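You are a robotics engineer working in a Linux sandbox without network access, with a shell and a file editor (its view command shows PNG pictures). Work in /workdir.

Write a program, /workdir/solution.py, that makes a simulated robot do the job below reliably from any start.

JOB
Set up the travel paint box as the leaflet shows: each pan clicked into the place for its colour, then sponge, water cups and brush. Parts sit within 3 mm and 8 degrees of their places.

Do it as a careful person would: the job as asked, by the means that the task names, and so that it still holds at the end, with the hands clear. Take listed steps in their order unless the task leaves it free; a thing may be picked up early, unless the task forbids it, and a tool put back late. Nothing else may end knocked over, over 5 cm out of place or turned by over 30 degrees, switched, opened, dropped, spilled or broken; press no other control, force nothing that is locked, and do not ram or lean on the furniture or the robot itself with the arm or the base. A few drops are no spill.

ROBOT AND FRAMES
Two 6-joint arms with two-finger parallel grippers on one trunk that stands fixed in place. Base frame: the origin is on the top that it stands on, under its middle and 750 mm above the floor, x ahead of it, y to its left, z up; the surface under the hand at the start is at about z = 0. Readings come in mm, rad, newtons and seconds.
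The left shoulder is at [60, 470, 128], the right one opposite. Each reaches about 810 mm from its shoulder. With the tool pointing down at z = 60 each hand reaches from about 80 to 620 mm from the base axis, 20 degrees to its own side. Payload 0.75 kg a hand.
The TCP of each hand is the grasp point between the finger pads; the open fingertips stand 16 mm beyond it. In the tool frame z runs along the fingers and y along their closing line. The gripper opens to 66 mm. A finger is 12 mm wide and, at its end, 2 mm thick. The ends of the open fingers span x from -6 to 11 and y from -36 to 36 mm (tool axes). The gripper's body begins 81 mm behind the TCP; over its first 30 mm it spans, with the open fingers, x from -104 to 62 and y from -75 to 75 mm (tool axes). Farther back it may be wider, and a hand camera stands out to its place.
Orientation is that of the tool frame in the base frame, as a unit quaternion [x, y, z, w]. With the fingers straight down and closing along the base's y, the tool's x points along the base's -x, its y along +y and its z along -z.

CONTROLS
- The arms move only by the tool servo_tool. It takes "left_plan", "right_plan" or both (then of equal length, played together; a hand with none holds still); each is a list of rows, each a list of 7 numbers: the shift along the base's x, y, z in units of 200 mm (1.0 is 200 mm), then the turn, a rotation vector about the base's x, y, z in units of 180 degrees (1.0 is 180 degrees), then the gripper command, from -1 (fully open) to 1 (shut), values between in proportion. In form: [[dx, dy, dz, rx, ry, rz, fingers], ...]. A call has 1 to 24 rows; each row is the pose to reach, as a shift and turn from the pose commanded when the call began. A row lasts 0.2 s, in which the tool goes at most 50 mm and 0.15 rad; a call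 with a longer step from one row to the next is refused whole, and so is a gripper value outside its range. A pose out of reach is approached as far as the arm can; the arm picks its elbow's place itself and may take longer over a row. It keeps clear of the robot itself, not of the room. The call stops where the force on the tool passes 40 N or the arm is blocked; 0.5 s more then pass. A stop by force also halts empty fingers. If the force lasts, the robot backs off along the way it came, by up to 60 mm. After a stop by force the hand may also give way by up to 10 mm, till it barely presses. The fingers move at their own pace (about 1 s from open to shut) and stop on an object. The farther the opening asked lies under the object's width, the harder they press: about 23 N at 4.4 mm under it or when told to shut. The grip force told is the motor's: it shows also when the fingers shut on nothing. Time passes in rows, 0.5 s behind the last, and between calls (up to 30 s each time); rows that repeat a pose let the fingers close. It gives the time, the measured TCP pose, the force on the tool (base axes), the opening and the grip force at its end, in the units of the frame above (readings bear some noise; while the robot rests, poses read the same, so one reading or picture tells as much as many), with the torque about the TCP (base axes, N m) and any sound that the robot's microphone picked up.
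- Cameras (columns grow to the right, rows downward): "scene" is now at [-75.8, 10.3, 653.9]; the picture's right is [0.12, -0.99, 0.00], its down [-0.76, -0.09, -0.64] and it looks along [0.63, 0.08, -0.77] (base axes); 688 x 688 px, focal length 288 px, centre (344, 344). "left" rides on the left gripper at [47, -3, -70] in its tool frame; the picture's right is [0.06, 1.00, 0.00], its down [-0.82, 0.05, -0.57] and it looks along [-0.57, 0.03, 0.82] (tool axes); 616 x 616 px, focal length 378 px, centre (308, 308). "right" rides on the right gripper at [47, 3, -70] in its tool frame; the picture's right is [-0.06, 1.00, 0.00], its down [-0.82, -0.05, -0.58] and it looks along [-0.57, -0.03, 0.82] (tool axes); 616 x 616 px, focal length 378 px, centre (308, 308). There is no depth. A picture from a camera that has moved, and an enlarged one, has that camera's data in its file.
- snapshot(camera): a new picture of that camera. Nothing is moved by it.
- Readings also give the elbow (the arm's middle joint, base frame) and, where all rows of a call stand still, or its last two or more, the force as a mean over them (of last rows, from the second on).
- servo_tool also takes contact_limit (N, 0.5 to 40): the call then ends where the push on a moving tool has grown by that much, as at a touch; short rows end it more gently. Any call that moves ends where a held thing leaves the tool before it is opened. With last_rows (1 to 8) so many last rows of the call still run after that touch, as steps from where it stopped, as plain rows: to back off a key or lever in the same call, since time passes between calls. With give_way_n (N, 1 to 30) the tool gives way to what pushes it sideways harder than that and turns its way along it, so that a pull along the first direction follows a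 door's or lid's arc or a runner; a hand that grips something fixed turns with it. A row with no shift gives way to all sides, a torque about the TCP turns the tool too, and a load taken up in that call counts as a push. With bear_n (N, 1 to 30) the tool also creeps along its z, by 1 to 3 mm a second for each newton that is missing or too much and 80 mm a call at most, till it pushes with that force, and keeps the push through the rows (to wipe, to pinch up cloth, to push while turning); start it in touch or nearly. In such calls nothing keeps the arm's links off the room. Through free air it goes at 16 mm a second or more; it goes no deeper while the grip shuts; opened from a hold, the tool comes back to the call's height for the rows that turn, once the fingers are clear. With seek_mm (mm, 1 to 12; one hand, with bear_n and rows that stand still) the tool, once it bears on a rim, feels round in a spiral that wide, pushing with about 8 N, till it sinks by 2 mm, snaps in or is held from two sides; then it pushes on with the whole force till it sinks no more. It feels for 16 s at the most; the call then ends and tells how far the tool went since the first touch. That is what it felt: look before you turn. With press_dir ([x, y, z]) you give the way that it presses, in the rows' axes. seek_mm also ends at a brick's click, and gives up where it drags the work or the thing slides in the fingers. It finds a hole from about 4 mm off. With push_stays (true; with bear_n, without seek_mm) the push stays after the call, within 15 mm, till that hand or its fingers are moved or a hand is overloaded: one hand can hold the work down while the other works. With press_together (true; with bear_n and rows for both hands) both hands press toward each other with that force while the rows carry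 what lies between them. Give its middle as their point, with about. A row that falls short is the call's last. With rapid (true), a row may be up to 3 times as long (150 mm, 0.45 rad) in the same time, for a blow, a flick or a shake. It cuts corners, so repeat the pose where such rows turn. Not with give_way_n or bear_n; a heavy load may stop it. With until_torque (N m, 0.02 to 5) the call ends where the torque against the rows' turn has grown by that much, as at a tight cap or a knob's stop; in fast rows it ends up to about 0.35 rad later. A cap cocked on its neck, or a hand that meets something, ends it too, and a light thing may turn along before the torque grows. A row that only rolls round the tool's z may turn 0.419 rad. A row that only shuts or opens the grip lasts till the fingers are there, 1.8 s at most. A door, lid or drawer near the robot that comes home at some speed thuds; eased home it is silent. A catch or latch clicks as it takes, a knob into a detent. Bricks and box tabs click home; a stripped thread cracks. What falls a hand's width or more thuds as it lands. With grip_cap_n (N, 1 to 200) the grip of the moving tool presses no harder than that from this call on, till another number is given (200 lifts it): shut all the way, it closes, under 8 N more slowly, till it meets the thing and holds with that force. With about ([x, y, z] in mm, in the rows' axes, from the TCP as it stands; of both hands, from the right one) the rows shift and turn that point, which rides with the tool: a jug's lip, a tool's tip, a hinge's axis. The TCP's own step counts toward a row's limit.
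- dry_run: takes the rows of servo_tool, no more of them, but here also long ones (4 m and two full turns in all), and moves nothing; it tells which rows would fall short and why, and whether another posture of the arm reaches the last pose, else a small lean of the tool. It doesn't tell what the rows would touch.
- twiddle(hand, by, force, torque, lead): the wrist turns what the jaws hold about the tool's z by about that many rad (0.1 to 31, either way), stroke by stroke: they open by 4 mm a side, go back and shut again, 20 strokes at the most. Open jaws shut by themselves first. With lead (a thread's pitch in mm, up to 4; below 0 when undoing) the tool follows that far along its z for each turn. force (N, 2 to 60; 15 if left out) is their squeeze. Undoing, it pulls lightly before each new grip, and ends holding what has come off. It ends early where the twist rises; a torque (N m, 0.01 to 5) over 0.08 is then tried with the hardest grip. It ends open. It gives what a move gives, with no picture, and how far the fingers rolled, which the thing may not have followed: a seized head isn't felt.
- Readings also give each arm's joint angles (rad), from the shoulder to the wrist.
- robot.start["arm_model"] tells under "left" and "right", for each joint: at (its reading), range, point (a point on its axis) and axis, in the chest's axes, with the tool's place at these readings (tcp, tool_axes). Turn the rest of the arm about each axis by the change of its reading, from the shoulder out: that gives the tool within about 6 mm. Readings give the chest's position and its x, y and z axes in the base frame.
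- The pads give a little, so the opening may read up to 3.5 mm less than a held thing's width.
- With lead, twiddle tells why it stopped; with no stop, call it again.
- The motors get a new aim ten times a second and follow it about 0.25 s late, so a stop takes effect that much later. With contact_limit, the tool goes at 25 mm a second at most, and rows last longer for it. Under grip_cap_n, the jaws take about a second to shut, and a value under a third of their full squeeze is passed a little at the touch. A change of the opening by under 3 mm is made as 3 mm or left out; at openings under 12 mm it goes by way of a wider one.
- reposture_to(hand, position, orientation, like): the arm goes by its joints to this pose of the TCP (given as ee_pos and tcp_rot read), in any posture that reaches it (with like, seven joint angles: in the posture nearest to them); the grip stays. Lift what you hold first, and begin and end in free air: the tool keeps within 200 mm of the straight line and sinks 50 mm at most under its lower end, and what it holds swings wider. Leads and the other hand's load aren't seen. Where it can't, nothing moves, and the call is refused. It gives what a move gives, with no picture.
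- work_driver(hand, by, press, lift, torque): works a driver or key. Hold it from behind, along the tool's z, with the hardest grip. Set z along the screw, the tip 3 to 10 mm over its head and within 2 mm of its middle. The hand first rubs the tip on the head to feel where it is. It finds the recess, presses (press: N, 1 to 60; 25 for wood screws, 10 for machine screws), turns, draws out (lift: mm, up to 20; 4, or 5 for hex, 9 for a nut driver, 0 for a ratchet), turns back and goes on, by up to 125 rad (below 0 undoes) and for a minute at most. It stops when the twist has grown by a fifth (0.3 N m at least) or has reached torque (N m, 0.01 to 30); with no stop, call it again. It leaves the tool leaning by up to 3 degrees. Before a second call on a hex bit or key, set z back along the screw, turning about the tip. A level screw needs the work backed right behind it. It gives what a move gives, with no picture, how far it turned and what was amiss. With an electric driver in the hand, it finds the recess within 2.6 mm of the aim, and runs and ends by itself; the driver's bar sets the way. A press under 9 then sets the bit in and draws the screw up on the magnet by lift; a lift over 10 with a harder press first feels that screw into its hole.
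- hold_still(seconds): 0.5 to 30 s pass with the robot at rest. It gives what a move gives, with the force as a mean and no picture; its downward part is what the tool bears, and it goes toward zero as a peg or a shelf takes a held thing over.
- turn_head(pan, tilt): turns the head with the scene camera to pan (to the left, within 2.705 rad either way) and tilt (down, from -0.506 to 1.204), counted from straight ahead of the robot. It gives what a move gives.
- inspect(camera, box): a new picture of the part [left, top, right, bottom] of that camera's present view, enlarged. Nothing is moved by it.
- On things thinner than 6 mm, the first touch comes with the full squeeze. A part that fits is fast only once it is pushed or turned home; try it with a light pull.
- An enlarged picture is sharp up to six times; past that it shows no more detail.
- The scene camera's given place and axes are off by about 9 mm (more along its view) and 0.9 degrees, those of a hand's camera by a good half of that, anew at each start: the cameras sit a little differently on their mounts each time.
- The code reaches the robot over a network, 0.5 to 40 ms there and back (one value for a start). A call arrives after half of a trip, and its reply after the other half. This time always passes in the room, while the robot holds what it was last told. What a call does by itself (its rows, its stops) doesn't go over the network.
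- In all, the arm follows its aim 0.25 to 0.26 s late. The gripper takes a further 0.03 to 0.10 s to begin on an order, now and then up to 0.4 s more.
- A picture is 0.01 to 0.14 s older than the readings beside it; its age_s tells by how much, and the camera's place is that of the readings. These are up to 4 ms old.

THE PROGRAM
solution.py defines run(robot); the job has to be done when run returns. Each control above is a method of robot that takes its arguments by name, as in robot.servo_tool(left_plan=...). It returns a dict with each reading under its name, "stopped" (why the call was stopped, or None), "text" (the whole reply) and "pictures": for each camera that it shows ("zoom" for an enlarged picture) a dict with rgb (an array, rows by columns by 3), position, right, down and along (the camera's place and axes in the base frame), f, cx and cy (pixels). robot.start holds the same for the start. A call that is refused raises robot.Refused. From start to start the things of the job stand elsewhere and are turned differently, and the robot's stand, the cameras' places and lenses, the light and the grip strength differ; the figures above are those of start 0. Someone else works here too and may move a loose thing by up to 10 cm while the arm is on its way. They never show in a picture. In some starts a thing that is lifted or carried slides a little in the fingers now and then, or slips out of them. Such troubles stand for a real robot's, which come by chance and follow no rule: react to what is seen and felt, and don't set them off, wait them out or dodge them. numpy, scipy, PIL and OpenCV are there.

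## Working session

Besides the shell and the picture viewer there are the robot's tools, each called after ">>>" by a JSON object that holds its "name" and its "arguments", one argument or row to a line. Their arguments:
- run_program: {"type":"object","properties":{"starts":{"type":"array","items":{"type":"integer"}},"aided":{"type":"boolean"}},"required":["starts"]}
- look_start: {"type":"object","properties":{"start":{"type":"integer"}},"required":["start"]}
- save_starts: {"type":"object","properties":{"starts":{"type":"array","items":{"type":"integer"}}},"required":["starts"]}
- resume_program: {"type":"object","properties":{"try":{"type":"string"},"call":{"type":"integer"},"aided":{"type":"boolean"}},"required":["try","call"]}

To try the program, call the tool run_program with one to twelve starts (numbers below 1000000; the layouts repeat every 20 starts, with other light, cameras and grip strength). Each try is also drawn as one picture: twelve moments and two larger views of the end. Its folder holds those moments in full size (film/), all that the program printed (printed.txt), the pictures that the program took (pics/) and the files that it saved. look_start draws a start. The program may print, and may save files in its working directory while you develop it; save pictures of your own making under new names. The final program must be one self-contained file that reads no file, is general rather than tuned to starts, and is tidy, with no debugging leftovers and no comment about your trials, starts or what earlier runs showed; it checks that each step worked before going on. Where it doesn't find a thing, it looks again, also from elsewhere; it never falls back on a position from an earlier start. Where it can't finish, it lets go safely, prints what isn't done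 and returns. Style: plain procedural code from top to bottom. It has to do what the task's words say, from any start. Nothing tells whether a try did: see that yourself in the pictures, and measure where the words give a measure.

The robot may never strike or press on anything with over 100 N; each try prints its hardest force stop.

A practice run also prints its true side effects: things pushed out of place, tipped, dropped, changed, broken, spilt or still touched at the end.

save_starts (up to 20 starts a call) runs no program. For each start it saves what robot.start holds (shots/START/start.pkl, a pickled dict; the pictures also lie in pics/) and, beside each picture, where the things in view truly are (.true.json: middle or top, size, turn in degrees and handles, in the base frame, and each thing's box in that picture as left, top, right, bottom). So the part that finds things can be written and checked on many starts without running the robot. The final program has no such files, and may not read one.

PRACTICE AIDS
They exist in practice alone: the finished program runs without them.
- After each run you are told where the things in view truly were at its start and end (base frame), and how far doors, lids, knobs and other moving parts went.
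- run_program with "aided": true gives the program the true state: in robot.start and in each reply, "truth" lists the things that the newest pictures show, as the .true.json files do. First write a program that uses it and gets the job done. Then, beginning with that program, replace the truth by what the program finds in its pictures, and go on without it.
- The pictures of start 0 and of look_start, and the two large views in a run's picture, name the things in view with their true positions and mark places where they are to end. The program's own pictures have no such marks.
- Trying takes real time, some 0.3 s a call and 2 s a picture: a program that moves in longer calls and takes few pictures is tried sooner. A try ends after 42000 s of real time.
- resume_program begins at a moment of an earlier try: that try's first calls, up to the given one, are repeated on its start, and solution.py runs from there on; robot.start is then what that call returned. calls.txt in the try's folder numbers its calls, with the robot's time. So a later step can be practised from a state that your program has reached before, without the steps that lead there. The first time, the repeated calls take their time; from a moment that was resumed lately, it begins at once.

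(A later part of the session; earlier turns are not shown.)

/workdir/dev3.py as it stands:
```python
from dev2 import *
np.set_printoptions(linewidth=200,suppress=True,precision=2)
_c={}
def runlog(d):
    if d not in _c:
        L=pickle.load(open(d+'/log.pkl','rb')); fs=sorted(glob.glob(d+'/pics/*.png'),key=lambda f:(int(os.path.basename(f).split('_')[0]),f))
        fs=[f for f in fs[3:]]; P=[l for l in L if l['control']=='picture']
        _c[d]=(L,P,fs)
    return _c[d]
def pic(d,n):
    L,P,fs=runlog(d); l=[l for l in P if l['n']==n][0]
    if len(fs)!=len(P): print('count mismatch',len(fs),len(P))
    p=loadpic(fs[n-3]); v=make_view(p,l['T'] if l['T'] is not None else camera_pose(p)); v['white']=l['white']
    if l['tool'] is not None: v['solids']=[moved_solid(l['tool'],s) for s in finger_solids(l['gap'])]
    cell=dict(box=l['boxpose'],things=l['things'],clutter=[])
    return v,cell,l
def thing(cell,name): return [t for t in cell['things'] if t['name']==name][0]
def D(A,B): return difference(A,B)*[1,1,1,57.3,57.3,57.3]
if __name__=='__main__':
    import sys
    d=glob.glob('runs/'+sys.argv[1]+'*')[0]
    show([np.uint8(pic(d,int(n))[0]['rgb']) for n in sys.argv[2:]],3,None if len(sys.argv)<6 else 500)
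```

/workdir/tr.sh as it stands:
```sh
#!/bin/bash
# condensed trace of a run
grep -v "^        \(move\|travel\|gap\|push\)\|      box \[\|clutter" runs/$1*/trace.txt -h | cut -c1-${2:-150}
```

>>> {"name": "run_program", "arguments": {
  "starts": [50,51,52,53,54,55,56,57,58,59]
}}

```text
start 50: the program ran to its end; ended at 824 s after 406 calls; force stops 0; side effects: none; picture: runs/019_start50/film.png
truly, at the start (base frame, mm): firm sponge block middle [420.0, 248.0, 23.0], turned 91.0 degrees; small water cup middle [343.0, -64.0, 27.0], turned -174.0 degrees; small water cup middle [306.0, -169.0, 27.0], turned 7.0 degrees; short travel brush middle [466.0, -122.0, 28.0], turned -90.0 degrees; white full pan middle [186.0, 37.0, 15.0], turned 56.0 degrees; yellow full pan middle [433.0, 379.0, 19.0], turned 137.0 degrees; orange full pan middle [394.0, -243.0, 10.0], turned 86.0 degrees; red full pan middle [452.0, 294.0, 19.0], turned -135.0 degrees; pink full pan middle [334.0, 332.0, 19.0], turned -116.0 degrees; purple full pan middle [207.0, -159.0, 19.0], turned 38.0 degrees; blue full pan middle [277.0, 251.0, 19.0], turned 155.0 degrees; teal full pan middle [299.0, -95.0, 19.0], turned -8.0 degrees; green full pan middle [204.0, 112.0, 19.0], turned -16.0 degrees; brown full pan middle [393.0, 313.0, 19.0], turned 5.0 degrees; grey full pan middle [199.0, 284.0, 19.0], turned -4.0 degrees; black full pan middle [224.0, -80.0, 19.0], turned 46.0 degrees
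truly, at the end (base frame, mm): firm sponge block middle [292.0, 185.0, 25.0], turned 90.0 degrees; small water cup middle [264.0, -1.0, 30.0], turned -133.0 degrees; small water cup middle [318.0, -1.0, 30.0], turned 48.0 degrees; short travel brush middle [291.0, 96.0, 30.0], turned -90.0 degrees; white full pan middle [318.0, 153.0, 21.0], turned -91.0 degrees; yellow full pan middle [318.0, 130.0, 21.0], turned 90.0 degrees; orange full pan middle [318.0, 107.0, 21.0], turned -90.0 degrees; red full pan middle [318.0, 84.0, 21.0], turned 90.0 degrees; pink full pan middle [318.0, 61.0, 21.0], turned 90.0 degrees; purple full pan middle [318.0, 39.0, 21.0], turned 90.0 degrees; blue full pan middle [264.0, 153.0, 21.0], turned 90.0 degrees; teal full pan middle [264.0, 130.0, 21.0], turned 90.0 degrees; green full pan middle [264.0, 107.0, 21.0], turned -90.0 degrees; brown full pan middle [264.0, 84.0, 21.0], turned 90.0 degrees; grey full pan middle [264.0, 62.0, 21.0], turned -90.0 degrees; black full pan middle [264.0, 39.0, 21.0], turned 89.0 degrees
The paint box is set up.
calls 404 real 1042 cpu 88

start 51: the program ran to its end; ended at 998 s after 484 calls; force stops 0; side effects: none; picture: runs/019_start51/film.png
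truly, at the start (base frame, mm): firm sponge block middle [465.0, 263.0, 23.0], turned -40.0 degrees; small water cup middle [353.0, -77.0, 27.0], turned 71.0 degrees; small water cup middle [419.0, -146.0, 27.0], turned -14.0 degrees; short travel brush middle [466.0, -122.0, 28.0], turned -90.0 degrees; white full pan middle [503.0, -167.0, 19.0], turned -70.0 degrees; yellow full pan middle [208.0, 295.0, 19.0], turned -133.0 degrees; orange full pan middle [207.0, -203.0, 19.0], turned -103.0 degrees; red full pan middle [266.0, 372.0, 19.0], turned 2.0 degrees; pink full pan middle [170.0, 374.0, 10.0], turned 32.0 degrees; purple full pan middle [194.0, -90.0, 19.0], turned -81.0 degrees; blue full pan middle [461.0, 345.0, 19.0], turned 5.0 degrees; teal full pan middle [275.0, -137.0, 19.0], turned 85.0 degrees; green full pan middle [318.0, -202.0, 19.0], turned 178.0 degrees; brown full pan middle [410.0, 412.0, 6.0], turned 80.0 degrees; grey full pan middle [417.0, 330.0, 19.0], turned -178.0 degrees; black full pan middle [433.0, -232.0, 12.0], turned 0.0 degrees
truly, at the end (base frame, mm): firm sponge block middle [292.0, 185.0, 25.0], turned 90.0 degrees; small water cup middle [318.0, -1.0, 30.0], turned 84.0 degrees; small water cup middle [264.0, -1.0, 30.0], turned 63.0 degrees; short travel brush middle [292.0, 94.0, 30.0], turned -90.0 degrees; white full pan middle [318.0, 153.0, 21.0], turned 90.0 degrees; yellow full pan middle [318.0, 130.0, 21.0], turned -90.0 degrees; orange full pan middle [318.0, 107.0, 21.0], turned 90.0 degrees; red full pan middle [318.0, 85.0, 21.0], turned 90.0 degrees; pink full pan middle [318.0, 62.0, 21.0], turned 90.0 degrees; purple full pan middle [318.0, 39.0, 21.0], turned 90.0 degrees; blue full pan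 middle [264.0, 153.0, 21.0], turned 89.0 degrees; teal full pan middle [264.0, 130.0, 21.0], turned -90.0 degrees; green full pan middle [264.0, 107.0, 21.0], turned 90.0 degrees; brown full pan middle [264.0, 84.0, 21.0], turned -90.0 degrees; grey full pan middle [264.0, 62.0, 21.0], turned 90.0 degrees; black full pan middle [264.0, 39.0, 21.0], turned 89.0 degrees
The paint box is set up.
calls 474 real 1186 cpu 138

start 52: the program ran to its end; ended at 926 s after 447 calls; force stops 0; side effects: none; picture: runs/019_start52/film.png
truly, at the start (base frame, mm): firm sponge block middle [206.0, 315.0, 19.0], turned 165.0 degrees; small water cup middle [259.0, -205.0, 27.0], turned 83.0 degrees; small water cup middle [414.0, -336.0, 20.0], turned 65.0 degrees; short travel brush middle [466.0, -222.0, 28.0], turned -90.0 degrees; white full pan middle [195.0, -243.0, 19.0], turned 96.0 degrees; yellow full pan middle [396.0, 274.0, 19.0], turned -73.0 degrees; orange full pan middle [328.0, -195.0, 19.0], turned -108.0 degrees; red full pan middle [280.0, 319.0, 10.0], turned 130.0 degrees; pink full pan middle [420.0, 142.0, 19.0], turned 49.0 degrees; purple full pan middle [181.0, 55.0, 13.0], turned 88.0 degrees; blue full pan middle [309.0, 192.0, 19.0], turned -154.0 degrees; teal full pan middle [208.0, -346.0, 10.0], turned 104.0 degrees; green full pan middle [201.0, -46.0, 19.0], turned 40.0 degrees; brown full pan middle [198.0, 223.0, 19.0], turned 38.0 degrees; grey full pan middle [468.0, 141.0, 19.0], turned 10.0 degrees; black full pan middle [409.0, -206.0, 19.0], turned -54.0 degrees
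truly, at the end (base frame, mm): firm sponge block middle [291.0, 84.0, 25.0], turned -90.0 degrees; small water cup middle [318.0, -102.0, 30.0], turned 76.0 degrees; small water cup middle [264.0, -102.0, 30.0], turned -152.0 degrees; short travel brush middle [292.0, -7.0, 30.0], turned -90.0 degrees; white full pan middle [318.0, 52.0, 21.0], turned -89.0 degrees; yellow full pan middle [318.0, 29.0, 21.0], turned -90.0 degrees; orange full pan middle [318.0, 6.0, 21.0], turned -90.0 degrees; red full pan middle [318.0, -17.0, 21.0], turned 90.0 degrees; pink full pan middle [318.0, -39.0, 21.0], turned -90.0 degrees; purple full pan middle [318.0, -62.0, 21.0], turned 90.0 degrees; blue full pan middle [264.0, 52.0, 21.0], turned 90.0 degrees; teal full pan middle [264.0, 29.0, 21.0], turned -90.0 degrees; green full pan middle [264.0, 6.0, 21.0], turned 90.0 degrees; brown full pan middle [264.0, -16.0, 21.0], turned 90.0 degrees; grey full pan middle [264.0, -39.0, 21.0], turned -90.0 degrees; black full pan middle [264.0, -62.0, 21.0], turned -90.0 degrees
The paint box is set up.
calls 441 real 1149 cpu 153

start 53: the program ran to its end; ended at 917 s after 441 calls; force stops 0; side effects: none; picture: runs/019_start53/film.png
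truly, at the start (base frame, mm): firm sponge block middle [463.0, 356.0, 23.0], turned -176.0 degrees; small water cup middle [213.0, -70.0, 27.0], turned 141.0 degrees; small water cup middle [327.0, -234.0, 21.0], turned -165.0 degrees; short travel brush middle [466.0, -122.0, 28.0], turned -90.0 degrees; white full pan middle [360.0, -151.0, 19.0], turned 115.0 degrees; yellow full pan middle [413.0, 294.0, 19.0], turned -158.0 degrees; orange full pan middle [229.0, -235.0, 6.0], turned -98.0 degrees; red full pan middle [333.0, 412.0, 13.0], turned 49.0 degrees; pink full pan middle [318.0, 248.0, 19.0], turned -110.0 degrees; purple full pan middle [177.0, 165.0, 10.0], turned -146.0 degrees; blue full pan middle [399.0, 234.0, 19.0], turned -65.0 degrees; teal full pan middle [542.0, -183.0, 19.0], turned -33.0 degrees; green full pan middle [307.0, -160.0, 19.0], turned -21.0 degrees; brown full pan middle [408.0, 399.0, 19.0], turned -125.0 degrees; grey full pan middle [391.0, 341.0, 19.0], turned 56.0 degrees; black full pan middle [173.0, -204.0, 10.0], turned 32.0 degrees
truly, at the end (base frame, mm): firm sponge block middle [294.0, 185.0, 25.0], turned -90.0 degrees; small water cup middle [321.0, -1.0, 30.0], turned 135.0 degrees; small water cup middle [267.0, 0.0, 30.0], turned -3.0 degrees; short travel brush middle [294.0, 96.0, 30.0], turned -90.0 degrees; white full pan middle [321.0, 153.0, 21.0], turned 91.0 degrees; yellow full pan middle [321.0, 130.0, 21.0], turned 90.0 degrees; orange full pan middle [321.0, 107.0, 21.0], turned 90.0 degrees; red full pan middle [321.0, 85.0, 21.0], turned 90.0 degrees; pink full pan middle [321.0, 62.0, 21.0], turned -90.0 degrees; purple full pan middle [321.0, 39.0, 21.0], turned 89.0 degrees; blue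 full pan middle [267.0, 153.0, 21.0], turned -90.0 degrees; teal full pan middle [267.0, 130.0, 21.0], turned 90.0 degrees; green full pan middle [267.0, 107.0, 21.0], turned 90.0 degrees; brown full pan middle [267.0, 85.0, 21.0], turned -90.0 degrees; grey full pan middle [267.0, 62.0, 21.0], turned -90.0 degrees; black full pan middle [267.0, 39.0, 21.0], turned -91.0 degrees
The paint box is set up.
calls 435 real 1155 cpu 106

start 54: the program ran to its end; ended at 965 s after 469 calls; force stops 0; side effects: none; picture: runs/019_start54/film.png
truly, at the start (base frame, mm): firm sponge block middle [174.0, 301.0, 8.0], turned 156.0 degrees; small water cup middle [408.0, -171.0, 27.0], turned -23.0 degrees; small water cup middle [260.0, -304.0, 27.0], turned -25.0 degrees; short travel brush middle [467.0, -222.0, 28.0], turned -90.0 degrees; white full pan middle [234.0, -166.0, 19.0], turned -27.0 degrees; yellow full pan middle [335.0, 240.0, 19.0], turned -174.0 degrees; orange full pan middle [526.0, -250.0, 19.0], turned -36.0 degrees; red full pan middle [423.0, 243.0, 19.0], turned 57.0 degrees; pink full pan middle [323.0, 152.0, 19.0], turned -119.0 degrees; purple full pan middle [281.0, -177.0, 19.0], turned 35.0 degrees; blue full pan middle [170.0, 77.0, 6.0], turned -64.0 degrees; teal full pan middle [181.0, -177.0, 13.0], turned 111.0 degrees; green full pan middle [205.0, -257.0, 19.0], turned -5.0 degrees; brown full pan middle [377.0, 295.0, 19.0], turned 85.0 degrees; grey full pan middle [199.0, 224.0, 19.0], turned -27.0 degrees; black full pan middle [419.0, -314.0, 19.0], turned 118.0 degrees
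truly, at the end (base frame, mm): firm sponge block middle [291.0, 86.0, 25.0], turned 90.0 degrees; small water cup middle [318.0, -101.0, 30.0], turned -4.0 degrees; small water cup middle [264.0, -101.0, 30.0], turned -14.0 degrees; short travel brush middle [291.0, -6.0, 30.0], turned -90.0 degrees; white full pan middle [318.0, 52.0, 21.0], turned -90.0 degrees; yellow full pan middle [318.0, 30.0, 21.0], turned 90.0 degrees; orange full pan middle [318.0, 7.0, 21.0], turned 90.0 degrees; red full pan middle [318.0, -16.0, 21.0], turned -90.0 degrees; pink full pan middle [318.0, -39.0, 21.0], turned 90.0 degrees; purple full pan middle [318.0, -62.0, 21.0], turned -89.0 degrees; blue full pan middle [264.0, 52.0, 21.0], turned -90.0 degrees; teal full pan middle [264.0, 30.0, 21.0], turned -90.0 degrees; green full pan middle [264.0, 7.0, 21.0], turned 90.0 degrees; brown full pan middle [264.0, -16.0, 21.0], turned 90.0 degrees; grey full pan middle [264.0, -39.0, 21.0], turned -90.0 degrees; black full pan middle [264.0, -62.0, 21.0], turned 90.0 degrees
The paint box is set up.
calls 466 real 1152 cpu 106

start 55: the program ran to its end; ended at 855 s after 440 calls; force stops 0; side effects: none; picture: runs/019_start55/film.png
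truly, at the start (base frame, mm): firm sponge block middle [349.0, 254.0, 23.0], turned 135.0 degrees; small water cup middle [321.0, -86.0, 27.0], turned -2.0 degrees; small water cup middle [299.0, -216.0, 27.0], turned 83.0 degrees; short travel brush middle [466.0, -122.0, 28.0], turned -90.0 degrees; white full pan middle [350.0, -206.0, 19.0], turned -25.0 degrees; yellow full pan middle [405.0, 319.0, 19.0], turned -52.0 degrees; orange full pan middle [506.0, -158.0, 19.0], turned -108.0 degrees; red full pan middle [460.0, 379.0, 19.0], turned 111.0 degrees; pink full pan middle [182.0, 21.0, 13.0], turned -88.0 degrees; purple full pan middle [201.0, -79.0, 19.0], turned -12.0 degrees; blue full pan middle [201.0, 246.0, 19.0], turned -91.0 degrees; teal full pan middle [401.0, -142.0, 19.0], turned -32.0 degrees; green full pan middle [421.0, -193.0, 19.0], turned 48.0 degrees; brown full pan middle [283.0, 237.0, 19.0], turned -169.0 degrees; grey full pan middle [452.0, 233.0, 19.0], turned 96.0 degrees; black full pan middle [187.0, -26.0, 16.0], turned 68.0 degrees
truly, at the end (base frame, mm): firm sponge block middle [292.0, 185.0, 25.0], turned 90.0 degrees; small water cup middle [264.0, -2.0, 30.0], turned -5.0 degrees; small water cup middle [318.0, -2.0, 30.0], turned 94.0 degrees; short travel brush middle [291.0, 94.0, 30.0], turned -90.0 degrees; white full pan middle [319.0, 152.0, 21.0], turned 89.0 degrees; yellow full pan middle [318.0, 129.0, 21.0], turned -90.0 degrees; orange full pan middle [318.0, 106.0, 21.0], turned -90.0 degrees; red full pan middle [318.0, 84.0, 21.0], turned 90.0 degrees; pink full pan middle [318.0, 61.0, 21.0], turned -91.0 degrees; purple full pan middle [318.0, 38.0, 21.0], turned 90.0 degrees; blue full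 pan middle [265.0, 152.0, 21.0], turned -90.0 degrees; teal full pan middle [264.0, 129.0, 21.0], turned -90.0 degrees; green full pan middle [264.0, 107.0, 21.0], turned -91.0 degrees; brown full pan middle [264.0, 84.0, 21.0], turned -91.0 degrees; grey full pan middle [264.0, 61.0, 21.0], turned 90.0 degrees; black full pan middle [264.0, 38.0, 21.0], turned 90.0 degrees
The paint box is set up.
calls 440 real 1077 cpu 100

start 56: the program ran to its end; ended at 917 s after 444 calls; force stops 0; side effects: none; picture: runs/019_start56/film.png
truly, at the start (base frame, mm): firm sponge block middle [333.0, 307.0, 20.0], turned -125.0 degrees; small water cup middle [509.0, -267.0, 27.0], turned -113.0 degrees; small water cup middle [152.0, -152.0, 17.0], turned -85.0 degrees; short travel brush middle [466.0, -222.0, 28.0], turned -90.0 degrees; white full pan middle [193.0, -60.0, 19.0], turned 119.0 degrees; yellow full pan middle [232.0, 241.0, 19.0], turned 144.0 degrees; orange full pan middle [396.0, -325.0, 16.0], turned 27.0 degrees; red full pan middle [421.0, 276.0, 19.0], turned 23.0 degrees; pink full pan middle [382.0, 223.0, 19.0], turned 47.0 degrees; purple full pan middle [226.0, -308.0, 19.0], turned 113.0 degrees; blue full pan middle [443.0, 130.0, 19.0], turned -61.0 degrees; teal full pan middle [322.0, -269.0, 19.0], turned -143.0 degrees; green full pan middle [405.0, -185.0, 19.0], turned 45.0 degrees; brown full pan middle [464.0, 237.0, 19.0], turned 11.0 degrees; grey full pan middle [320.0, 154.0, 19.0], turned 47.0 degrees; black full pan middle [224.0, -260.0, 19.0], turned 153.0 degrees
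truly, at the end (base frame, mm): firm sponge block middle [292.0, 85.0, 25.0], turned -90.0 degrees; small water cup middle [320.0, -102.0, 30.0], turned -10.0 degrees; small water cup middle [266.0, -102.0, 30.0], turned -31.0 degrees; short travel brush middle [292.0, -7.0, 30.0], turned -90.0 degrees; white full pan middle [319.0, 52.0, 21.0], turned 90.0 degrees; yellow full pan middle [319.0, 30.0, 21.0], turned 91.0 degrees; orange full pan middle [319.0, 7.0, 21.0], turned -90.0 degrees; red full pan middle [319.0, -16.0, 21.0], turned -90.0 degrees; pink full pan middle [319.0, -39.0, 21.0], turned 90.0 degrees; purple full pan middle [320.0, -62.0, 21.0], turned 90.0 degrees; blue full pan middle [265.0, 52.0, 21.0], turned -90.0 degrees; teal full pan middle [265.0, 29.0, 21.0], turned -89.0 degrees; green full pan middle [265.0, 6.0, 21.0], turned 91.0 degrees; brown full pan middle [265.0, -16.0, 21.0], turned -89.0 degrees; grey full pan middle [265.0, -39.0, 21.0], turned 90.0 degrees; black full pan middle [266.0, -62.0, 21.0], turned 90.0 degrees
The paint box is set up.
calls 442 real 1151 cpu 120

start 57: the program ran to its end; ended at 1006 s after 478 calls; force stops 0; side effects: none; picture: runs/019_start57/film.png
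truly, at the start (base frame, mm): firm sponge block middle [356.0, 375.0, 23.0], turned 166.0 degrees; small water cup middle [379.0, -123.0, 27.0], turned -142.0 degrees; small water cup middle [202.0, -180.0, 27.0], turned 78.0 degrees; short travel brush middle [466.0, -122.0, 28.0], turned -90.0 degrees; white full pan middle [259.0, -73.0, 19.0], turned 172.0 degrees; yellow full pan middle [170.0, 276.0, 10.0], turned -150.0 degrees; orange full pan middle [310.0, -142.0, 19.0], turned -162.0 degrees; red full pan middle [408.0, 346.0, 19.0], turned -57.0 degrees; pink full pan middle [506.0, 333.0, 19.0], turned -135.0 degrees; purple full pan middle [551.0, -184.0, 19.0], turned -142.0 degrees; blue full pan middle [411.0, 406.0, 15.0], turned -41.0 degrees; teal full pan middle [421.0, -213.0, 19.0], turned 93.0 degrees; green full pan middle [184.0, 91.0, 14.0], turned -89.0 degrees; brown full pan middle [214.0, 327.0, 19.0], turned -178.0 degrees; grey full pan middle [179.0, 177.0, 13.0], turned -114.0 degrees; black full pan middle [292.0, -206.0, 19.0], turned -37.0 degrees
truly, at the end (base frame, mm): firm sponge block middle [292.0, 185.0, 25.0], turned -90.0 degrees; small water cup middle [319.0, -1.0, 30.0], turned -146.0 degrees; small water cup middle [266.0, -1.0, 30.0], turned 63.0 degrees; short travel brush middle [292.0, 95.0, 30.0], turned -90.0 degrees; white full pan middle [319.0, 153.0, 21.0], turned -90.0 degrees; yellow full pan middle [319.0, 130.0, 21.0], turned 90.0 degrees; orange full pan middle [319.0, 107.0, 21.0], turned 90.0 degrees; red full pan middle [319.0, 84.0, 21.0], turned -89.0 degrees; pink full pan middle [319.0, 62.0, 21.0], turned 90.0 degrees; purple full pan middle [319.0, 39.0, 21.0], turned -90.0 degrees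; blue full pan middle [265.0, 152.0, 21.0], turned -89.0 degrees; teal full pan middle [265.0, 130.0, 21.0], turned -90.0 degrees; green full pan middle [265.0, 107.0, 21.0], turned -90.0 degrees; brown full pan middle [265.0, 84.0, 21.0], turned -89.0 degrees; grey full pan middle [265.0, 61.0, 21.0], turned -90.0 degrees; black full pan middle [265.0, 38.0, 21.0], turned 90.0 degrees
The paint box is set up.
calls 472 real 1265 cpu 172

start 58: the program ran to its end; ended at 1275 s after 631 calls; force stops 0; side effects: none; picture: runs/019_start58/film.png
truly, at the start (base frame, mm): firm sponge block middle [461.0, 330.0, 23.0], turned -66.0 degrees; small water cup middle [378.0, -70.0, 27.0], turned -169.0 degrees; small water cup middle [414.0, -209.0, 27.0], turned -79.0 degrees; short travel brush middle [466.0, -122.0, 28.0], turned -90.0 degrees; white full pan middle [169.0, -17.0, 10.0], turned 17.0 degrees; yellow full pan middle [222.0, 383.0, 19.0], turned 28.0 degrees; orange full pan middle [220.0, -104.0, 19.0], turned -83.0 degrees; red full pan middle [296.0, 318.0, 19.0], turned 39.0 degrees; pink full pan middle [425.0, 278.0, 19.0], turned 114.0 degrees; purple full pan middle [302.0, -65.0, 19.0], turned -165.0 degrees; blue full pan middle [304.0, 239.0, 19.0], turned 80.0 degrees; teal full pan middle [196.0, -60.0, 19.0], turned 61.0 degrees; green full pan middle [162.0, 72.0, 6.0], turned 5.0 degrees; brown full pan middle [185.0, 292.0, 15.0], turned 72.0 degrees; grey full pan middle [194.0, 190.0, 19.0], turned -90.0 degrees; black full pan middle [196.0, -235.0, 10.0], turned 74.0 degrees
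truly, at the end (base frame, mm): firm sponge block middle [292.0, 185.0, 25.0], turned 90.0 degrees; small water cup middle [319.0, -1.0, 30.0], turned -155.0 degrees; small water cup middle [264.0, -2.0, 30.0], turned -25.0 degrees; short travel brush middle [291.0, 94.0, 30.0], turned -90.0 degrees; white full pan middle [318.0, 152.0, 21.0], turned -90.0 degrees; yellow full pan middle [318.0, 129.0, 21.0], turned 90.0 degrees; orange full pan middle [318.0, 107.0, 21.0], turned -90.0 degrees; red full pan middle [318.0, 84.0, 21.0], turned 90.0 degrees; pink full pan middle [318.0, 61.0, 21.0], turned 90.0 degrees; purple full pan middle [318.0, 38.0, 21.0], turned -91.0 degrees; blue full pan middle [264.0, 152.0, 21.0], turned 90.0 degrees; teal full pan middle [264.0, 129.0, 21.0], turned -90.0 degrees; green full pan middle [162.0, 72.0, 6.0], turned 5.0 degrees; brown full pan middle [264.0, 84.0, 21.0], turned 90.0 degrees; grey full pan middle [264.0, 61.0, 21.0], turned -90.0 degrees; black full pan middle [264.0, 38.0, 21.0], turned 90.0 degrees
Not done: green
calls 625 real 1442 cpu 195

start 59: the program ran to its end; ended at 1101 s after 528 calls; force stops 0; side effects: none; picture: runs/019_start59/film.png
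truly, at the start (base frame, mm): firm sponge block middle [243.0, 423.0, 8.0], turned 145.0 degrees; small water cup middle [157.0, -90.0, 17.0], turned -87.0 degrees; small water cup middle [264.0, -111.0, 27.0], turned 169.0 degrees; short travel brush middle [466.0, -122.0, 28.0], turned -90.0 degrees; white full pan middle [210.0, -169.0, 19.0], turned -164.0 degrees; yellow full pan middle [181.0, 244.0, 13.0], turned 136.0 degrees; orange full pan middle [326.0, -73.0, 19.0], turned 134.0 degrees; red full pan middle [408.0, 333.0, 19.0], turned -116.0 degrees; pink full pan middle [330.0, 304.0, 19.0], turned 68.0 degrees; purple full pan middle [176.0, 1.0, 6.0], turned -90.0 degrees; blue full pan middle [183.0, 122.0, 13.0], turned 90.0 degrees; teal full pan middle [358.0, -245.0, 10.0], turned 113.0 degrees; green full pan middle [296.0, -235.0, 12.0], turned -8.0 degrees; brown full pan middle [177.0, 338.0, 10.0], turned -176.0 degrees; grey full pan middle [490.0, 335.0, 19.0], turned 74.0 degrees; black full pan middle [226.0, -241.0, 10.0], turned -87.0 degrees
truly, at the end (base frame, mm): firm sponge block middle [292.0, 185.0, 25.0], turned 89.0 degrees; small water cup middle [265.0, -1.0, 30.0], turned 17.0 degrees; small water cup middle [319.0, -1.0, 30.0], turned 165.0 degrees; short travel brush middle [293.0, 94.0, 30.0], turned -90.0 degrees; white full pan middle [319.0, 152.0, 21.0], turned -91.0 degrees; yellow full pan middle [319.0, 130.0, 21.0], turned 90.0 degrees; orange full pan middle [319.0, 107.0, 21.0], turned -89.0 degrees; red full pan middle [319.0, 84.0, 21.0], turned -90.0 degrees; pink full pan middle [319.0, 61.0, 21.0], turned 90.0 degrees; purple full pan middle [319.0, 38.0, 21.0], turned -89.0 degrees; blue full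 pan middle [265.0, 152.0, 21.0], turned -90.0 degrees; teal full pan middle [265.0, 130.0, 21.0], turned 89.0 degrees; green full pan middle [265.0, 107.0, 21.0], turned -90.0 degrees; brown full pan middle [265.0, 84.0, 21.0], turned 90.0 degrees; grey full pan middle [265.0, 61.0, 21.0], turned -90.0 degrees; black full pan middle [265.0, 38.0, 21.0], turned 91.0 degrees
The paint box is set up.
calls 518 real 1311 cpu 139
```

```bash
cd /workdir; python summ.py 019; ./tr.sh 019_start58 | grep -n "green\|identify\|ready" | head -70
```

```text
===== runs/019_start50 The paint box is set up. | calls 404 real 1042 cpu 88
   orange True picks=2 lowers=3 reach=1 spot=1 lowfail=1 pics ['52']
   == CHECK clicks 12 loose 0 unseated=1 pics []
===== runs/019_start51 The paint box is set up. | calls 474 real 1186 cpu 138
   pink True picks=3 lowers=4 pics ['47']
   white True picks=2 lowers=3 pics ['63']
   black True picks=1 pickfail=1 lowers=2 notthere=1 search=1 pics ['71']
   front cup True picks=1 lowers=2 noticed=1 pics ['122']
   brush True picks=2 lowers=4 unseated=3 pics ['127']
===== runs/019_start52 The paint box is set up. | calls 441 real 1149 cpu 153
   red True picks=2 lowers=3 notthere=1 search=1 pics ['37']
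   teal True picks=3 lowers=4 pics ['83']
===== runs/019_start53 The paint box is set up. | calls 435 real 1155 cpu 106
   purple True picks=2 lowers=3 pics ['32']
   white True picks=2 lowers=3 pics ['60']
   black True picks=2 lowers=3 pics ['68']
===== runs/019_start54 The paint box is set up. | calls 466 real 1152 cpu 106
   purple True picks=1 lowers=2 noticed=1 pics ['32']
   orange True picks=2 lowers=3 pics ['53']
   blue True picks=1 lowers=5 pics ['92']
   sponge True picks=2 lowers=3 pics ['101']
   brush True picks=2 lowers=2 search=4 stop=2 unseated=1 lowfail=1 pics ['118']
===== runs/019_start55 The paint box is set up. | calls 440 real 1077 cpu 100
   white True picks=2 lowers=3 pics ['58']
   black True picks=2 lowers=4 clickfail=1 unseated=3 pics ['66']
   green True picks=1 pickfail=1 lowers=6 notthere=1 search=1 pics ['91']
===== runs/019_start56 The paint box is set up. | calls 442 real 1151 cpu 120
   white True picks=1 lowers=5 pics ['58']
   black True picks=1 pickfail=1 lowers=4 notthere=1 search=1 pics ['66']
   front cup True picks=2 lowers=3 pics ['118']
===== runs/019_start57 The paint box is set up. | calls 472 real 1265 cpu 172
   purple True picks=2 pickfail=1 lowers=3 notthere=1 search=1 pics ['30']
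   yellow True picks=3 lowers=4 pics ['52']
   green True picks=2 lowers=3 pics ['100']
   brush True picks=1 pickfail=1 lowers=2 notthere=1 search=1 pics ['128']
===== runs/019_start58 Not done: green | calls 625 real 1442 cpu 195
   white True picks=2 lowers=3 pics ['57']
   black True picks=3 lowers=4 notthere=1 search=1 pics ['65']
   teal True picks=1 pickfail=1 lowers=2 notthere=1 search=1 pics ['89']
   green False pickfail=1 notthere=1 search=16 unseated=1 pics ['108']
   green False search=16 unseated=1 pics ['145']
   brush True picks=2 lowers=6 unseated=3 pics ['176']
   green False search=16 unseated=1 pics ['195']
   green False search=16 unseated=1 pics ['219']
===== runs/019_start59 The paint box is set up. | calls 518 real 1311 cpu 139
   white True picks=2 lowers=3 pics ['58']
   black True picks=2 lowers=3 pics ['66']
   brown True picks=3 lowers=4 pics ['74']
   teal True picks=2 lowers=7 pics ['85']
   blue True picks=2 lowers=3 pics ['107']
   sponge True picks=2 lowers=5 pics ['116']
   front cup True picks=2 lowers=3 pics ['130']
3:identify pic 31 missing [] cpu 30
4:ready True cpu 47 real 297
92:identify pic 78 missing [] cpu 34
120:identify pic 97 missing [] cpu 26
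145: plan green  cpu 7 call 329 t=727
146:    look pic 108 green NOT THERE share 0.97 len 91 col 1.64
147:  PICK green FAILED
148:identify pic 116 missing ['green'] cpu 3
149:      seated? green False [-1.1  1.2 -0.2 -2.2  4.9 -1.9] share 0.28 len 165 col 0.81
150:identify pic 117 missing ['green'] cpu 0
151:identify pic 118 missing ['green'] cpu 0
152:identify pic 119 missing ['green'] cpu 0
153:identify pic 120 missing ['green'] cpu 0
154:identify pic 121 missing ['green'] cpu 0
155:identify pic 122 missing ['green'] cpu 0
156:identify pic 123 missing ['green'] cpu 0
157:identify pic 124 missing ['green'] cpu 0
158:identify pic 125 missing ['green'] cpu 0
159:identify pic 126 missing ['green'] cpu 0
160:identify pic 127 missing ['green'] cpu 0
161:identify pic 128 missing ['green'] cpu 0
162:identify pic 129 missing ['green'] cpu 0
163:identify pic 130 missing ['green'] cpu 0
164:identify pic 131 missing ['green'] cpu 0
165:== INSTALL green False cpu 13 real 1074
190:identify pic 145 missing ['green'] cpu 4
191:      seated? green False [-1.6 -0.4 -0.4  1.1 11.1  1.4] share 0.25 len 160 col 0.73
192:identify pic 146 missing ['green'] cpu 0
193:identify pic 147 missing ['green'] cpu 0
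194:identify pic 148 missing ['green'] cpu 0
195:identify pic 149 missing ['green'] cpu 0
196:identify pic 150 missing ['green'] cpu 0
197:identify pic 151 missing ['green'] cpu 0
198:identify pic 152 missing ['green'] cpu 0
199:identify pic 153 missing ['green'] cpu 0
200:identify pic 154 missing ['green'] cpu 0
201:identify pic 155 missing ['green'] cpu 0
202:identify pic 156 missing ['green'] cpu 0
203:identify pic 157 missing ['green'] cpu 0
204:identify pic 158 missing ['green'] cpu 0
205:identify pic 159 missing ['green'] cpu 0
206:identify pic 160 missing ['green'] cpu 0
207:== INSTALL green False cpu 6 real 1174
308:identify pic 195 missing ['green'] cpu 0
309:      seated? green False [-1.8  1.1 -0.4 -3.2 12.1 -1.5] share 0.33 len 171 col 0.75
310:identify pic 196 missing ['green'] cpu 0
311:identify pic 197 missing ['green'] cpu 0
312:identify pic 198 missing ['green'] cpu 0
313:identify pic 199 missing ['green'] cpu 0
314:identify pic 200 missing ['green'] cpu 0
315:identify pic 201 missing ['green'] cpu 0
316:identify pic 202 missing ['green'] cpu 0
317:identify pic 203 missing ['green'] cpu 0
318:identify pic 204 missing ['green'] cpu 0
319:identify pic 205 missing ['green'] cpu 0
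320:identify pic 206 missing ['green'] cpu 0
321:identify pic 207 missing ['green'] cpu 0
322:identify pic 208 missing ['green'] cpu 0
323:identify pic 209 missing ['green'] cpu 0
324:identify pic 210 missing ['green'] cpu 0
325:== INSTALL green False cpu 2 real 1388
342:identify pic 219 missing ['green'] cpu 0
343:      seated? green False [-1.8  1.1 -0.4 -3.4 12.1 -1.8] share 0.33 len 171 col 0.76
344:identify pic 220 missing ['green'] cpu 0
345:identify pic 221 missing ['green'] cpu 0
346:identify pic 222 missing ['green'] cpu 0
347:identify pic 223 missing ['green'] cpu 0
348:identify pic 224 missing ['green'] cpu 0
349:identify pic 225 missing ['green'] cpu 0
350:identify pic 226 missing ['green'] cpu 0
```

```bash
cd /workdir && export OMP_NUM_THREADS=1 OPENBLAS_NUM_THREADS=1 && python dev3.py 019_start58 108 118 && python - <<'E'
from dev3 import *
d='runs/019_start58'; v,cell,l=pic(d,108); th=thing(cell,'green'); print(th['T'])
E
./tr.sh 019_start54 | awk '/ plan brush/{f=1} f' | head -40; grep "stopped [^N]" runs/019_start54/trace.txt
```

```text
[[ -1.    -0.09   0.01 160.21]
 [ -0.09   1.     0.02  70.23]
 [ -0.02   0.02  -1.     6.51]
 [  0.     0.     0.     1.  ]]
 plan brush  cpu 0 call 421 t=885
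    look pic 118 brush moved [-1.3  0.8  0.6  4.  -0.1  3.2] at [ 465.2 -226.7   28.3] tilt 89 share 0.69 len 264 col 0.13
  PICK brush right w8 o15 tilt 1>0 final cost 1.0 gap 7.8
      !! call 428 t=900 stopped stopped in row 8 (right hand): the held thing left the tool; the commanded pose is now the measured one heard None
  LOWER refused brush
identify pic 126 missing ['brush'] cpu 2
      seated? brush False [-1.6  4.1 -0.   0.7 -0.  -1.2] share 0.17 len 301 col 0.48
identify pic 127 missing ['brush'] cpu 1
identify pic 128 missing ['brush'] cpu 0
identify pic 129 missing [] cpu 1
 plan brush  cpu 0 call 448 t=931
    look pic 130 brush moved [ 0.2 -1.   0.  -1.7  0.  -1.6] at [ 401.2 -153.2   25.2] tilt 85 share 0.78 len 217 col 0.22
  PICK brush right w8 o15 tilt 5>0 final cost 1.0 gap 7.8
    held pic 131 [ 0.  -0.2  0.5  0.  -0.7  0.5] share 0.83 len 169 gap 7.8
    held pic 132 [-0.  -0.2  0.7  0.  -0.7  0.5] share 0.75 len 169 gap 7.8
      seated? brush True [ 0.  -0.3 -0.   0.4 -0.  -0.4] share 0.68 len 255 col 0.26
    look pic 133 brush SEATED
== INSTALL brush True cpu 8 real 1148
      seated? purple True [ 0.2  0.1 -0.6  0.9  3.3  0.2] share 0.75 len 162 col 0.08
      seated? red True [ 0.1  0.  -0.2  0.7  3.1 -0. ] share 0.69 len 162 col 0.11
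      seated? yellow True [-0.2 -0.   0.2 -0.6  0.6 -0.1] share 0.82 len 163 col 0.17
      seated? pink True [-0.1 -0.1  0.2 -0.6  3.  -0.1] share 0.80 len 162 col 0.10
      seated? orange True [-0.   0.   0.2  0.2  3.3 -0.1] share 0.73 len 186 col 0.17
      seated? white True [ 0.1  0.1 -0.4 -0.1  2.4 -0. ] share 0.92 len 129 col 0.13
      seated? black True [-0.3 -0.1 -0.1 -0.2  0.7  0.1] share 0.87 len 165 col 0.06
      seated? brown True [-0.5 -0.   0.5  0.2  0.5  0.5] share 0.89 len 165 col 0.07
      seated? teal True [-0.5  0.   0.2 -0.1  2.  -0.1] share 0.87 len 164 col 0.07
      seated? grey True [-0.6 -0.   0.4 -0.2  1.   0.2] share 0.83 len 165 col 0.04
      seated? green True [-0.6 -0.   0.7 -0.4  0.6 -0.3] share 0.90 len 165 col 0.07
      seated? blue True [-0.3  0.1 -0.3  0.8  2.3  0.2] share 0.88 len 164 col 0.07
      seated? sponge True [ 0.   0.8  0.2 -0.2 -0.1 -0.4] share 0.85 len 108 col 0.07
      seated? back cup True [-0.1  0.2 -0.1  0.1  0.4  0. ] share 0.93 len 167 col 0.08
      seated? front cup True [ 0.   0.2 -0.1  0.2  0.3  0. ] share 0.92 len 167 col 0.09
      seated? brush True [ 0.2 -0.1 -0.   0.8 -0.   0.2] share 0.53 len 301 col 0.16
== CHECK clicks 12 loose 0
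      !! call 428 t=900 stopped stopped in row 8 (right hand): the held thing left the tool; the commanded pose is now the measured one heard None
```

View /tmp/v.png

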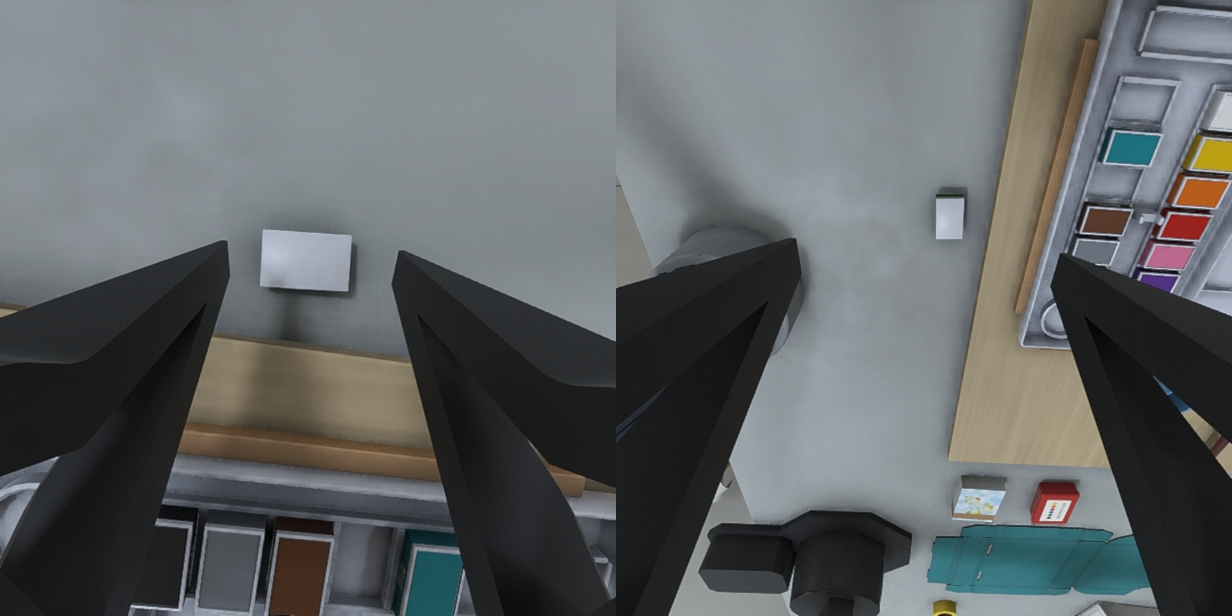

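```bash
cd /workdir && show(){ echo "#### $1 $2"; awk -v n=" plan $2" 'index($0,n)==1{f=1} f{print} f&&/== INSTALL/{exit}' runs/019_start$1/trace.txt | grep -v "travel [a-z]* True\|box \[\|clutter\|  gap " | cut -c1-${3:-135}; }; show 50 orange 260; show 51 brush; show 58 brush; show 57 brush; grep "seated? brush" runs/019_start5?/trace.txt | grep "len 30" | cut -c1-120
```

```text
#### 50 orange
 plan orange  cpu 6 call 144 t=321
    look pic 52 orange moved [ 0.5  2.1 -0.9  0.3  0.3  0.1] at [ 391.3 -247.5    8.8] tilt 91 share 0.80 len 243 col 0.40
        move True [ 0.1  0.  -0.2 -0.2 -0.   0.2] F [ 0. -1.  2.] z 25
        move True [ 0.9  0.1 -2.  -0.3 -0.3  0.3] F [ 0.9  0.5 -2.3] z 50
  PICK orange right w30 o43 tilt 51>40 [129.3 211.5   6. ] cost 15.4 gap 29.1
      !! call 155 ["right hand out of reach, approached as far as the arm can: row 13 (row 13: the arm would meet the robot's body; short by 6.0 mm and 0.0 rad)"]
        travel right False [-2.6 -2.3 37.1 -2.1  0.1  0. ]
  LOWER refused orange
  SPOT_FOR [ 249.1 -160.2   19. ]
    held pic 53 [-0.5 -0.  -0.3  0.   2.3 -0.2] share 0.95 len 156 gap 29.1
        move True [-0.5  0.1  0.8 -0.1  0.1 -0.2] F [-0.9  0.5  5.4] z 28
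        move True [-0.8  1.  -0.4  0.5  0.3 -0.4] F [ 0.5  1.  -2.8] z 63
    look pic 54 orange moved [   0.2    0.2    0.4   -1.1    0.7 -179.7] at [ 248.8 -159.9   18.6] tilt 1 share 0.93 len 182 col 0.16
 plan orange  cpu 0 call 164 t=375
    look pic 55 orange moved [-0.2  0.   0.   0.3  0.3  0.1] at [ 248.6 -159.9   18.6] tilt 1 share 0.97 len 183 col 0.07
        move True [-0.1 -0.1  0.2 -0.   0.1 -0.4] F [0.3 0.5 2. ] z 36
        move True [ 1.2  2.   0.9  0.2 -0.1 -0.5] F [ 0.  -0.5 -2.7] z 61
  PICK orange right w30 o43 tilt 19>20 final cost 4.9 gap 29.1
    held pic 56 [ 0.6 -0.1 -0.3 -0.   2.1  0.1] share 0.92 len 146 gap 29.1
        move True [ 1.4 -0.7 -0.8 -0.2 -0.1  0.3] F [-3.8 -7.7 -0.4] z 48
    held pic 57 [ 0.2  0.1  0.   0.  -0.4  0. ] share 0.93 len 140 gap 29.1
        move True [0.1 0.1 1.9 0.1 0.2 0.2] F [ 0.8  0.3 12.5] z 37
        move True [-0.3 -0.4 -1.3 -0.4  0.1  0.2] F [ 1.   0.1 -1.3] z 70
      seated? orange True [ 0.4 -0.1  1.5 -0.6 -0.6  0.2] share 0.96 len 181 col 0.13
    look pic 58 orange SEATED
      seated? orange True [ 0.2 -0.2  0.8  1.   0.   0.1] share 0.92 len 178 col 0.16
    look pic 59 orange SEATED
        move True [ 0.8  0.1  1.7 -0.  -0.  -0.3] F [ 0.  -0.6  8.6] z 44
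      !! call 187 t=428 stopped None heard snap
        push 14 True F [ 1.2 -3.7 20.6] [-0.3  0.2 -1.1 -0.   0.  -0. ]
        move True [ 1.1 -0.2  0.5 -0.1 -0.3  0.2] F [ 0.2  0.1 -2. ] z 69
  CLICK orange True
== INSTALL orange True cpu 13 real 622
#### 51 brush
 plan brush  cpu 0 call 434 t=928
    look pic 127 brush moved [-5.7 -2.8  7.4 -2.7 -0.  -2. ] at [ 470.  -118.    26.8] tilt 89 share 0.60 len 218 col 0.19
    look pic 128 brush moved [-0.3 -1.1  0.9 -0.2 -0.  -0.1] at [ 469.7 -119.    27.6] tilt 90 share 0.56 len 236 col 0.23
        move True [ 0.9  0.3  0.4  0.1 -0.   0.1] F [1.6 1.6 1.6] z 41
        move True [ 0.4  0.6 -0.1  0.  -0.1 -0. ] F [-0.1 -0.2 -3.5] z 66
  PICK brush right w8 o15 tilt 10>10 final cost 3.4 gap 8.2
    held pic 129 [ 1.2  0.1 -4.6 -0.   0.4 -0. ] share 0.70 len 129 gap 8.2
        move True [-0.6 -0.5  0.7  0.3 -0.2  0.1] F [0.4 1.3 1.6] z 50
    held pic 130 [-2.1  0.  -1.7  0.  -0.1  0. ] share 0.64 len 132 gap 8.2
        move True [-0.4  0.7 -0.2 -0.3 -0.1  0.3] F [0.9 1.7 0.6] z 42
        move True [-0.2 -0.3  0.8  0.   0.1  0.2] F [-0.5 -1.1 -2.1] z 76
      seated? brush False [-0.5 -2.8 -0.1  0.   0.   0.1] share 0.54 len 235 col 0.20
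    look pic 131 brush moved [   0.    -3.     1.4    1.4 -179.6    2.3] at [296.   94.1  29.8] tilt 90 share 0.56 len 236 col 0.20
      seated? brush False [-0.6 -3.3 -0.  -0.5 -0.   0. ] share 0.68 len 257 col 0.18
    look pic 132 brush moved [ 0.2 -0.4  0.7 -0.1 -0.2 -0.1] at [296.2  93.7  30.6] tilt 91 share 0.56 len 236 col 0.18
 plan brush  cpu 0 call 456 t=968
      seated? brush False [-0.6 -3.5 -0.   1.   0.   0.1] share 0.75 len 261 col 0.13
    look pic 133 brush moved [ 0.2 -0.3 -0.1  1.4 -0.   0.2] at [296.4  93.5  30.5] tilt 89 share 0.56 len 236 col 0.13
        move True [ 0.6  0.3 -0.1 -0.2  0.3  0.1] F [ 0.8 -0.5  1.1] z 44
        move True [ 0.8  0.6 -0.6  0.   0.2  0.1] F [-0.1 -0.2 -1.6] z 69
  PICK brush left w8 o15 tilt 1>0 final cost 1.6 gap 7.9
    held pic 134 [ 0.5  0.2 -1.9  0.   0.8 -0.2] share 0.84 len 185 gap 7.9
        move True [ 1.3  0.2  0.4  0.1 -0.1 -0. ] F [ 0.4 -0.6  2.5] z 54
    held pic 135 [ 0.4  0.2 -1.6  0.   0.7 -0.1] share 0.83 len 189 gap 7.9
        move True [ 0.8  0.   0.6 -0.2 -0.  -0.1] F [ 0.6 -0.8  1.4] z 43
        move True [ 0.4 -0.3 -0.2 -0.   0.1  0.2] F [-0.7  0.1 -2.8] z 76
      seated? brush True [ 0.5 -0.4 -0.   1.   0.   0. ] share 0.76 len 260 col 0.13
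    look pic 136 brush SEATED
== INSTALL brush True cpu 3 real 1182
#### 58 brush
 plan brush  cpu 0 call 494 t=1043
    look pic 176 brush moved [-0.9  3.5  0.1  1.  -0.   0.1] at [ 465.2 -121.7   28.2] tilt 89 share 0.64 len 238 col 0.21
        move True [ 1.2  0.6  0.2 -0.1 -0.1  0.2] F [1.4 0.2 2.2] z 42
        move True [ 0.5  1.5 -1.3 -0.2  0.1  0.1] F [-0.4 -1.  -2.5] z 67
  PICK brush right w8 o15 tilt 11>10 final cost 2.9 gap 7.8
    held pic 177 [-0.   0.  -2.3  0.   0.6  0.1] share 0.78 len 135 gap 7.8
        move True [-0.4  0.6 -0.   0.  -0.1  0.1] F [0.5 1.5 2.4] z 55
    held pic 178 [-0.2  0.  -1.8  0.   0.2  0.1] share 0.72 len 136 gap 7.8
        move True [-0.5 -0.4 -0.3 -0.2  0.  -0.1] F [0.1 0.2 1.7] z 44
        move True [-1.2  0.7 -1.5 -0.2  0.3  0.2] F [-1.1 -0.9 -2.1] z 78
      seated? brush False [-0.6 -3.  -0.   1.1 -0.  -0.2] share 0.71 len 244 col 0.21
    look pic 179 brush moved [  -0.3   -2.6    1.6   -0.6 -179.9   -0.6] at [290.4  89.5  30.7] tilt 89 share 0.64 len 238 col 0.21
      seated? brush False [-0.7 -2.8 -0.  -0.3  0.  -0.2] share 0.63 len 258 col 0.17
    look pic 180 brush moved [-0.1  0.4 -0.  -1.1 -0.  -0.2] at [290.3  89.9  30.6] tilt 90 share 0.64 len 238 col 0.17
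 plan brush  cpu 0 call 513 t=1079
      seated? brush False [-0.6 -2.7 -0.   0.9 -0.  -0.3] share 0.74 len 259 col 0.16
    look pic 181 brush moved [ 0.1  0.1 -0.1  1.   0.   0.1] at [290.3  90.   30.5] tilt 89 share 0.64 len 238 col 0.16
        move True [ 0.5  0.  -0.1  0.3  0.1  0.2] F [ 0.5 -1.5  1.7] z 44
        move True [ 0.5 -0.  -1.4  0.2  0.   0.1] F [-0.4  0.1 -2. ] z 69
  PICK brush left w8 o15 tilt 1>0 final cost 1.9 gap 7.8
    held pic 182 [ 0.5  0.  -2.   0.   0.4 -0.2] share 0.84 len 183 gap 7.8
        move True [-0.4  0.5  0.7  0.2  0.1 -0. ] F [ 0.6 -0.3  2.1] z 54
    held pic 183 [ 0.5  0.3 -3.4  0.   2.2 -0. ] share 0.73 len 184 gap 7.8
        move True [-0.2 -0.1  3.9 -0.3 -0.2  0.3] F [-0.8  1.2  9.3] z 39
        move True [-0.1 -0.4 -0.6  0.2 -0.1 -0.1] F [-0.7  0.8 -2.7] z 50
    held pic 184 [ 0.5  0.2 -1.6  0.   1.9 -0.2] share 0.81 len 183 gap 7.8
        move True [-0.6 -1.3  3.3 -0.5 -0.1  0. ] F [-0.4  0.2 10.2] z 38
        move True [-1.3 -0.7 -0.3 -0.1  0.2  0.1] F [-0.3  0.5 -2.9] z 50
    held pic 185 [ 0.1  0.1 -2.1  0.   0.8 -0.1] share 0.72 len 182 gap 7.8
        move True [-0.5 -0.7  2.6 -0.2 -0.2  0.1] F [-0.9  1.4 10.2] z 39
        move True [ 0.3 -0.5 -0.1  0.4  0.1  0. ] F [ 0.8  0.9 -3.4] z 76
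      seated? brush True [-0.5 -0.3 -0.   1.2 -0.  -0.1] share 0.73 len 264 col 0.16
    look pic 186 brush SEATED
== INSTALL brush True cpu 3 real 1333
#### 57 brush
 plan brush  cpu 0 call 442 t=959
    look pic 128 brush NOT THERE share 0.43 len 235 col 0.09
  PICK brush FAILED
identify pic 136 missing [] cpu 3
 plan brush  cpu 0 call 454 t=971
    look pic 137 brush moved [-1.2  1.5 -0.3  0.9  0.   0.2] at [ 465.6 -121.5   28. ] tilt 89 share 0.66 len 248 col 0.14
        move True [-0.6  0.2  1.2  0.1  0.1 -0.1] F [-1.2 -1.   0.6] z 41
        move True [ 0.8 -1.1  0.5  0.  -0.2 -0. ] F [ 0.8  0.  -2.4] z 65
  PICK brush right w8 o15 tilt 18>10 final cost 4.0 gap 7.7
    held pic 138 [-0.  -0.  -1.2  0.   0.2  0.2] share 0.76 len 140 gap 7.7
        move True [ 1.3  0.1  0.1 -0.1  0.1  0.2] F [-1.4  0.5  1.8] z 56
    held pic 139 [-2.4 -0.1  0.7  0.1  0.3  0.3] share 0.67 len 139 gap 7.7
        move True [ 0.6 -0.1  0.2  0.3  0.  -0.2] F [-0.6 -1.   3.6] z 45
        move True [ 0.   0.2 -2.1 -0.3  0.  -0.2] F [ 0.   0.2 -3.5] z 79
      seated? brush True [-0.5  0.  -0.   0.7  0.  -0. ] share 0.59 len 237 col 0.18
    look pic 140 brush SEATED
== INSTALL brush True cpu 5 real 1260
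runs/019_start50/trace.txt:      seated? brush False [-0.3  1.8  0.   0.7 -0.   0.1] share 0.52 len 301 col 0.19
runs/019_start51/trace.txt:      seated? brush True [0.6 0.1 0.  0.5 0.  0.3] share 0.54 len 301 col 0.15
runs/019_start52/trace.txt:      seated? brush True [ 0.6  0.2 -0.   0.7  0.   0.5] share 0.62 len 301 col 0.19
runs/019_start53/trace.txt:      seated? brush True [-0.5  1.5 -0.   0.7 -0.   0.6] share 0.52 len 300 col 0.23
runs/019_start54/trace.txt:      seated? brush False [-1.6  4.1 -0.   0.7 -0.  -1.2] share 0.17 len 301 col 0.48
runs/019_start54/trace.txt:      seated? brush True [ 0.2 -0.1 -0.   0.8 -0.   0.2] share 0.53 len 301 col 0.16
runs/019_start55/trace.txt:      seated? brush True [ 0.2  0.9 -0.   0.8  0.   0.6] share 0.60 len 301 col 0.22
runs/019_start56/trace.txt:      seated? brush True [ 0.3 -0.2 -0.   0.8  0.   0.3] share 0.51 len 301 col 0.19
runs/019_start57/trace.txt:      seated? brush True [-0.3  0.6  0.   0.6  0.   0.4] share 0.53 len 301 col 0.16
runs/019_start58/trace.txt:      seated? brush True [-0.3  0.2  0.   0.4  0.   0.3] share 0.60 len 301 col 0.16
runs/019_start58/trace.txt:      seated? brush True [-0.3  0.2  0.   0.4  0.   0.3] share 0.60 len 301 col 0.19
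runs/019_start58/trace.txt:      seated? brush True [-0.3  0.2  0.   0.4  0.   0.3] share 0.60 len 301 col 0.17
runs/019_start59/trace.txt:      seated? brush True [ 0.8 -0.1  0.   0.8  0.   0.3] share 0.63 len 301 col 0.17
```

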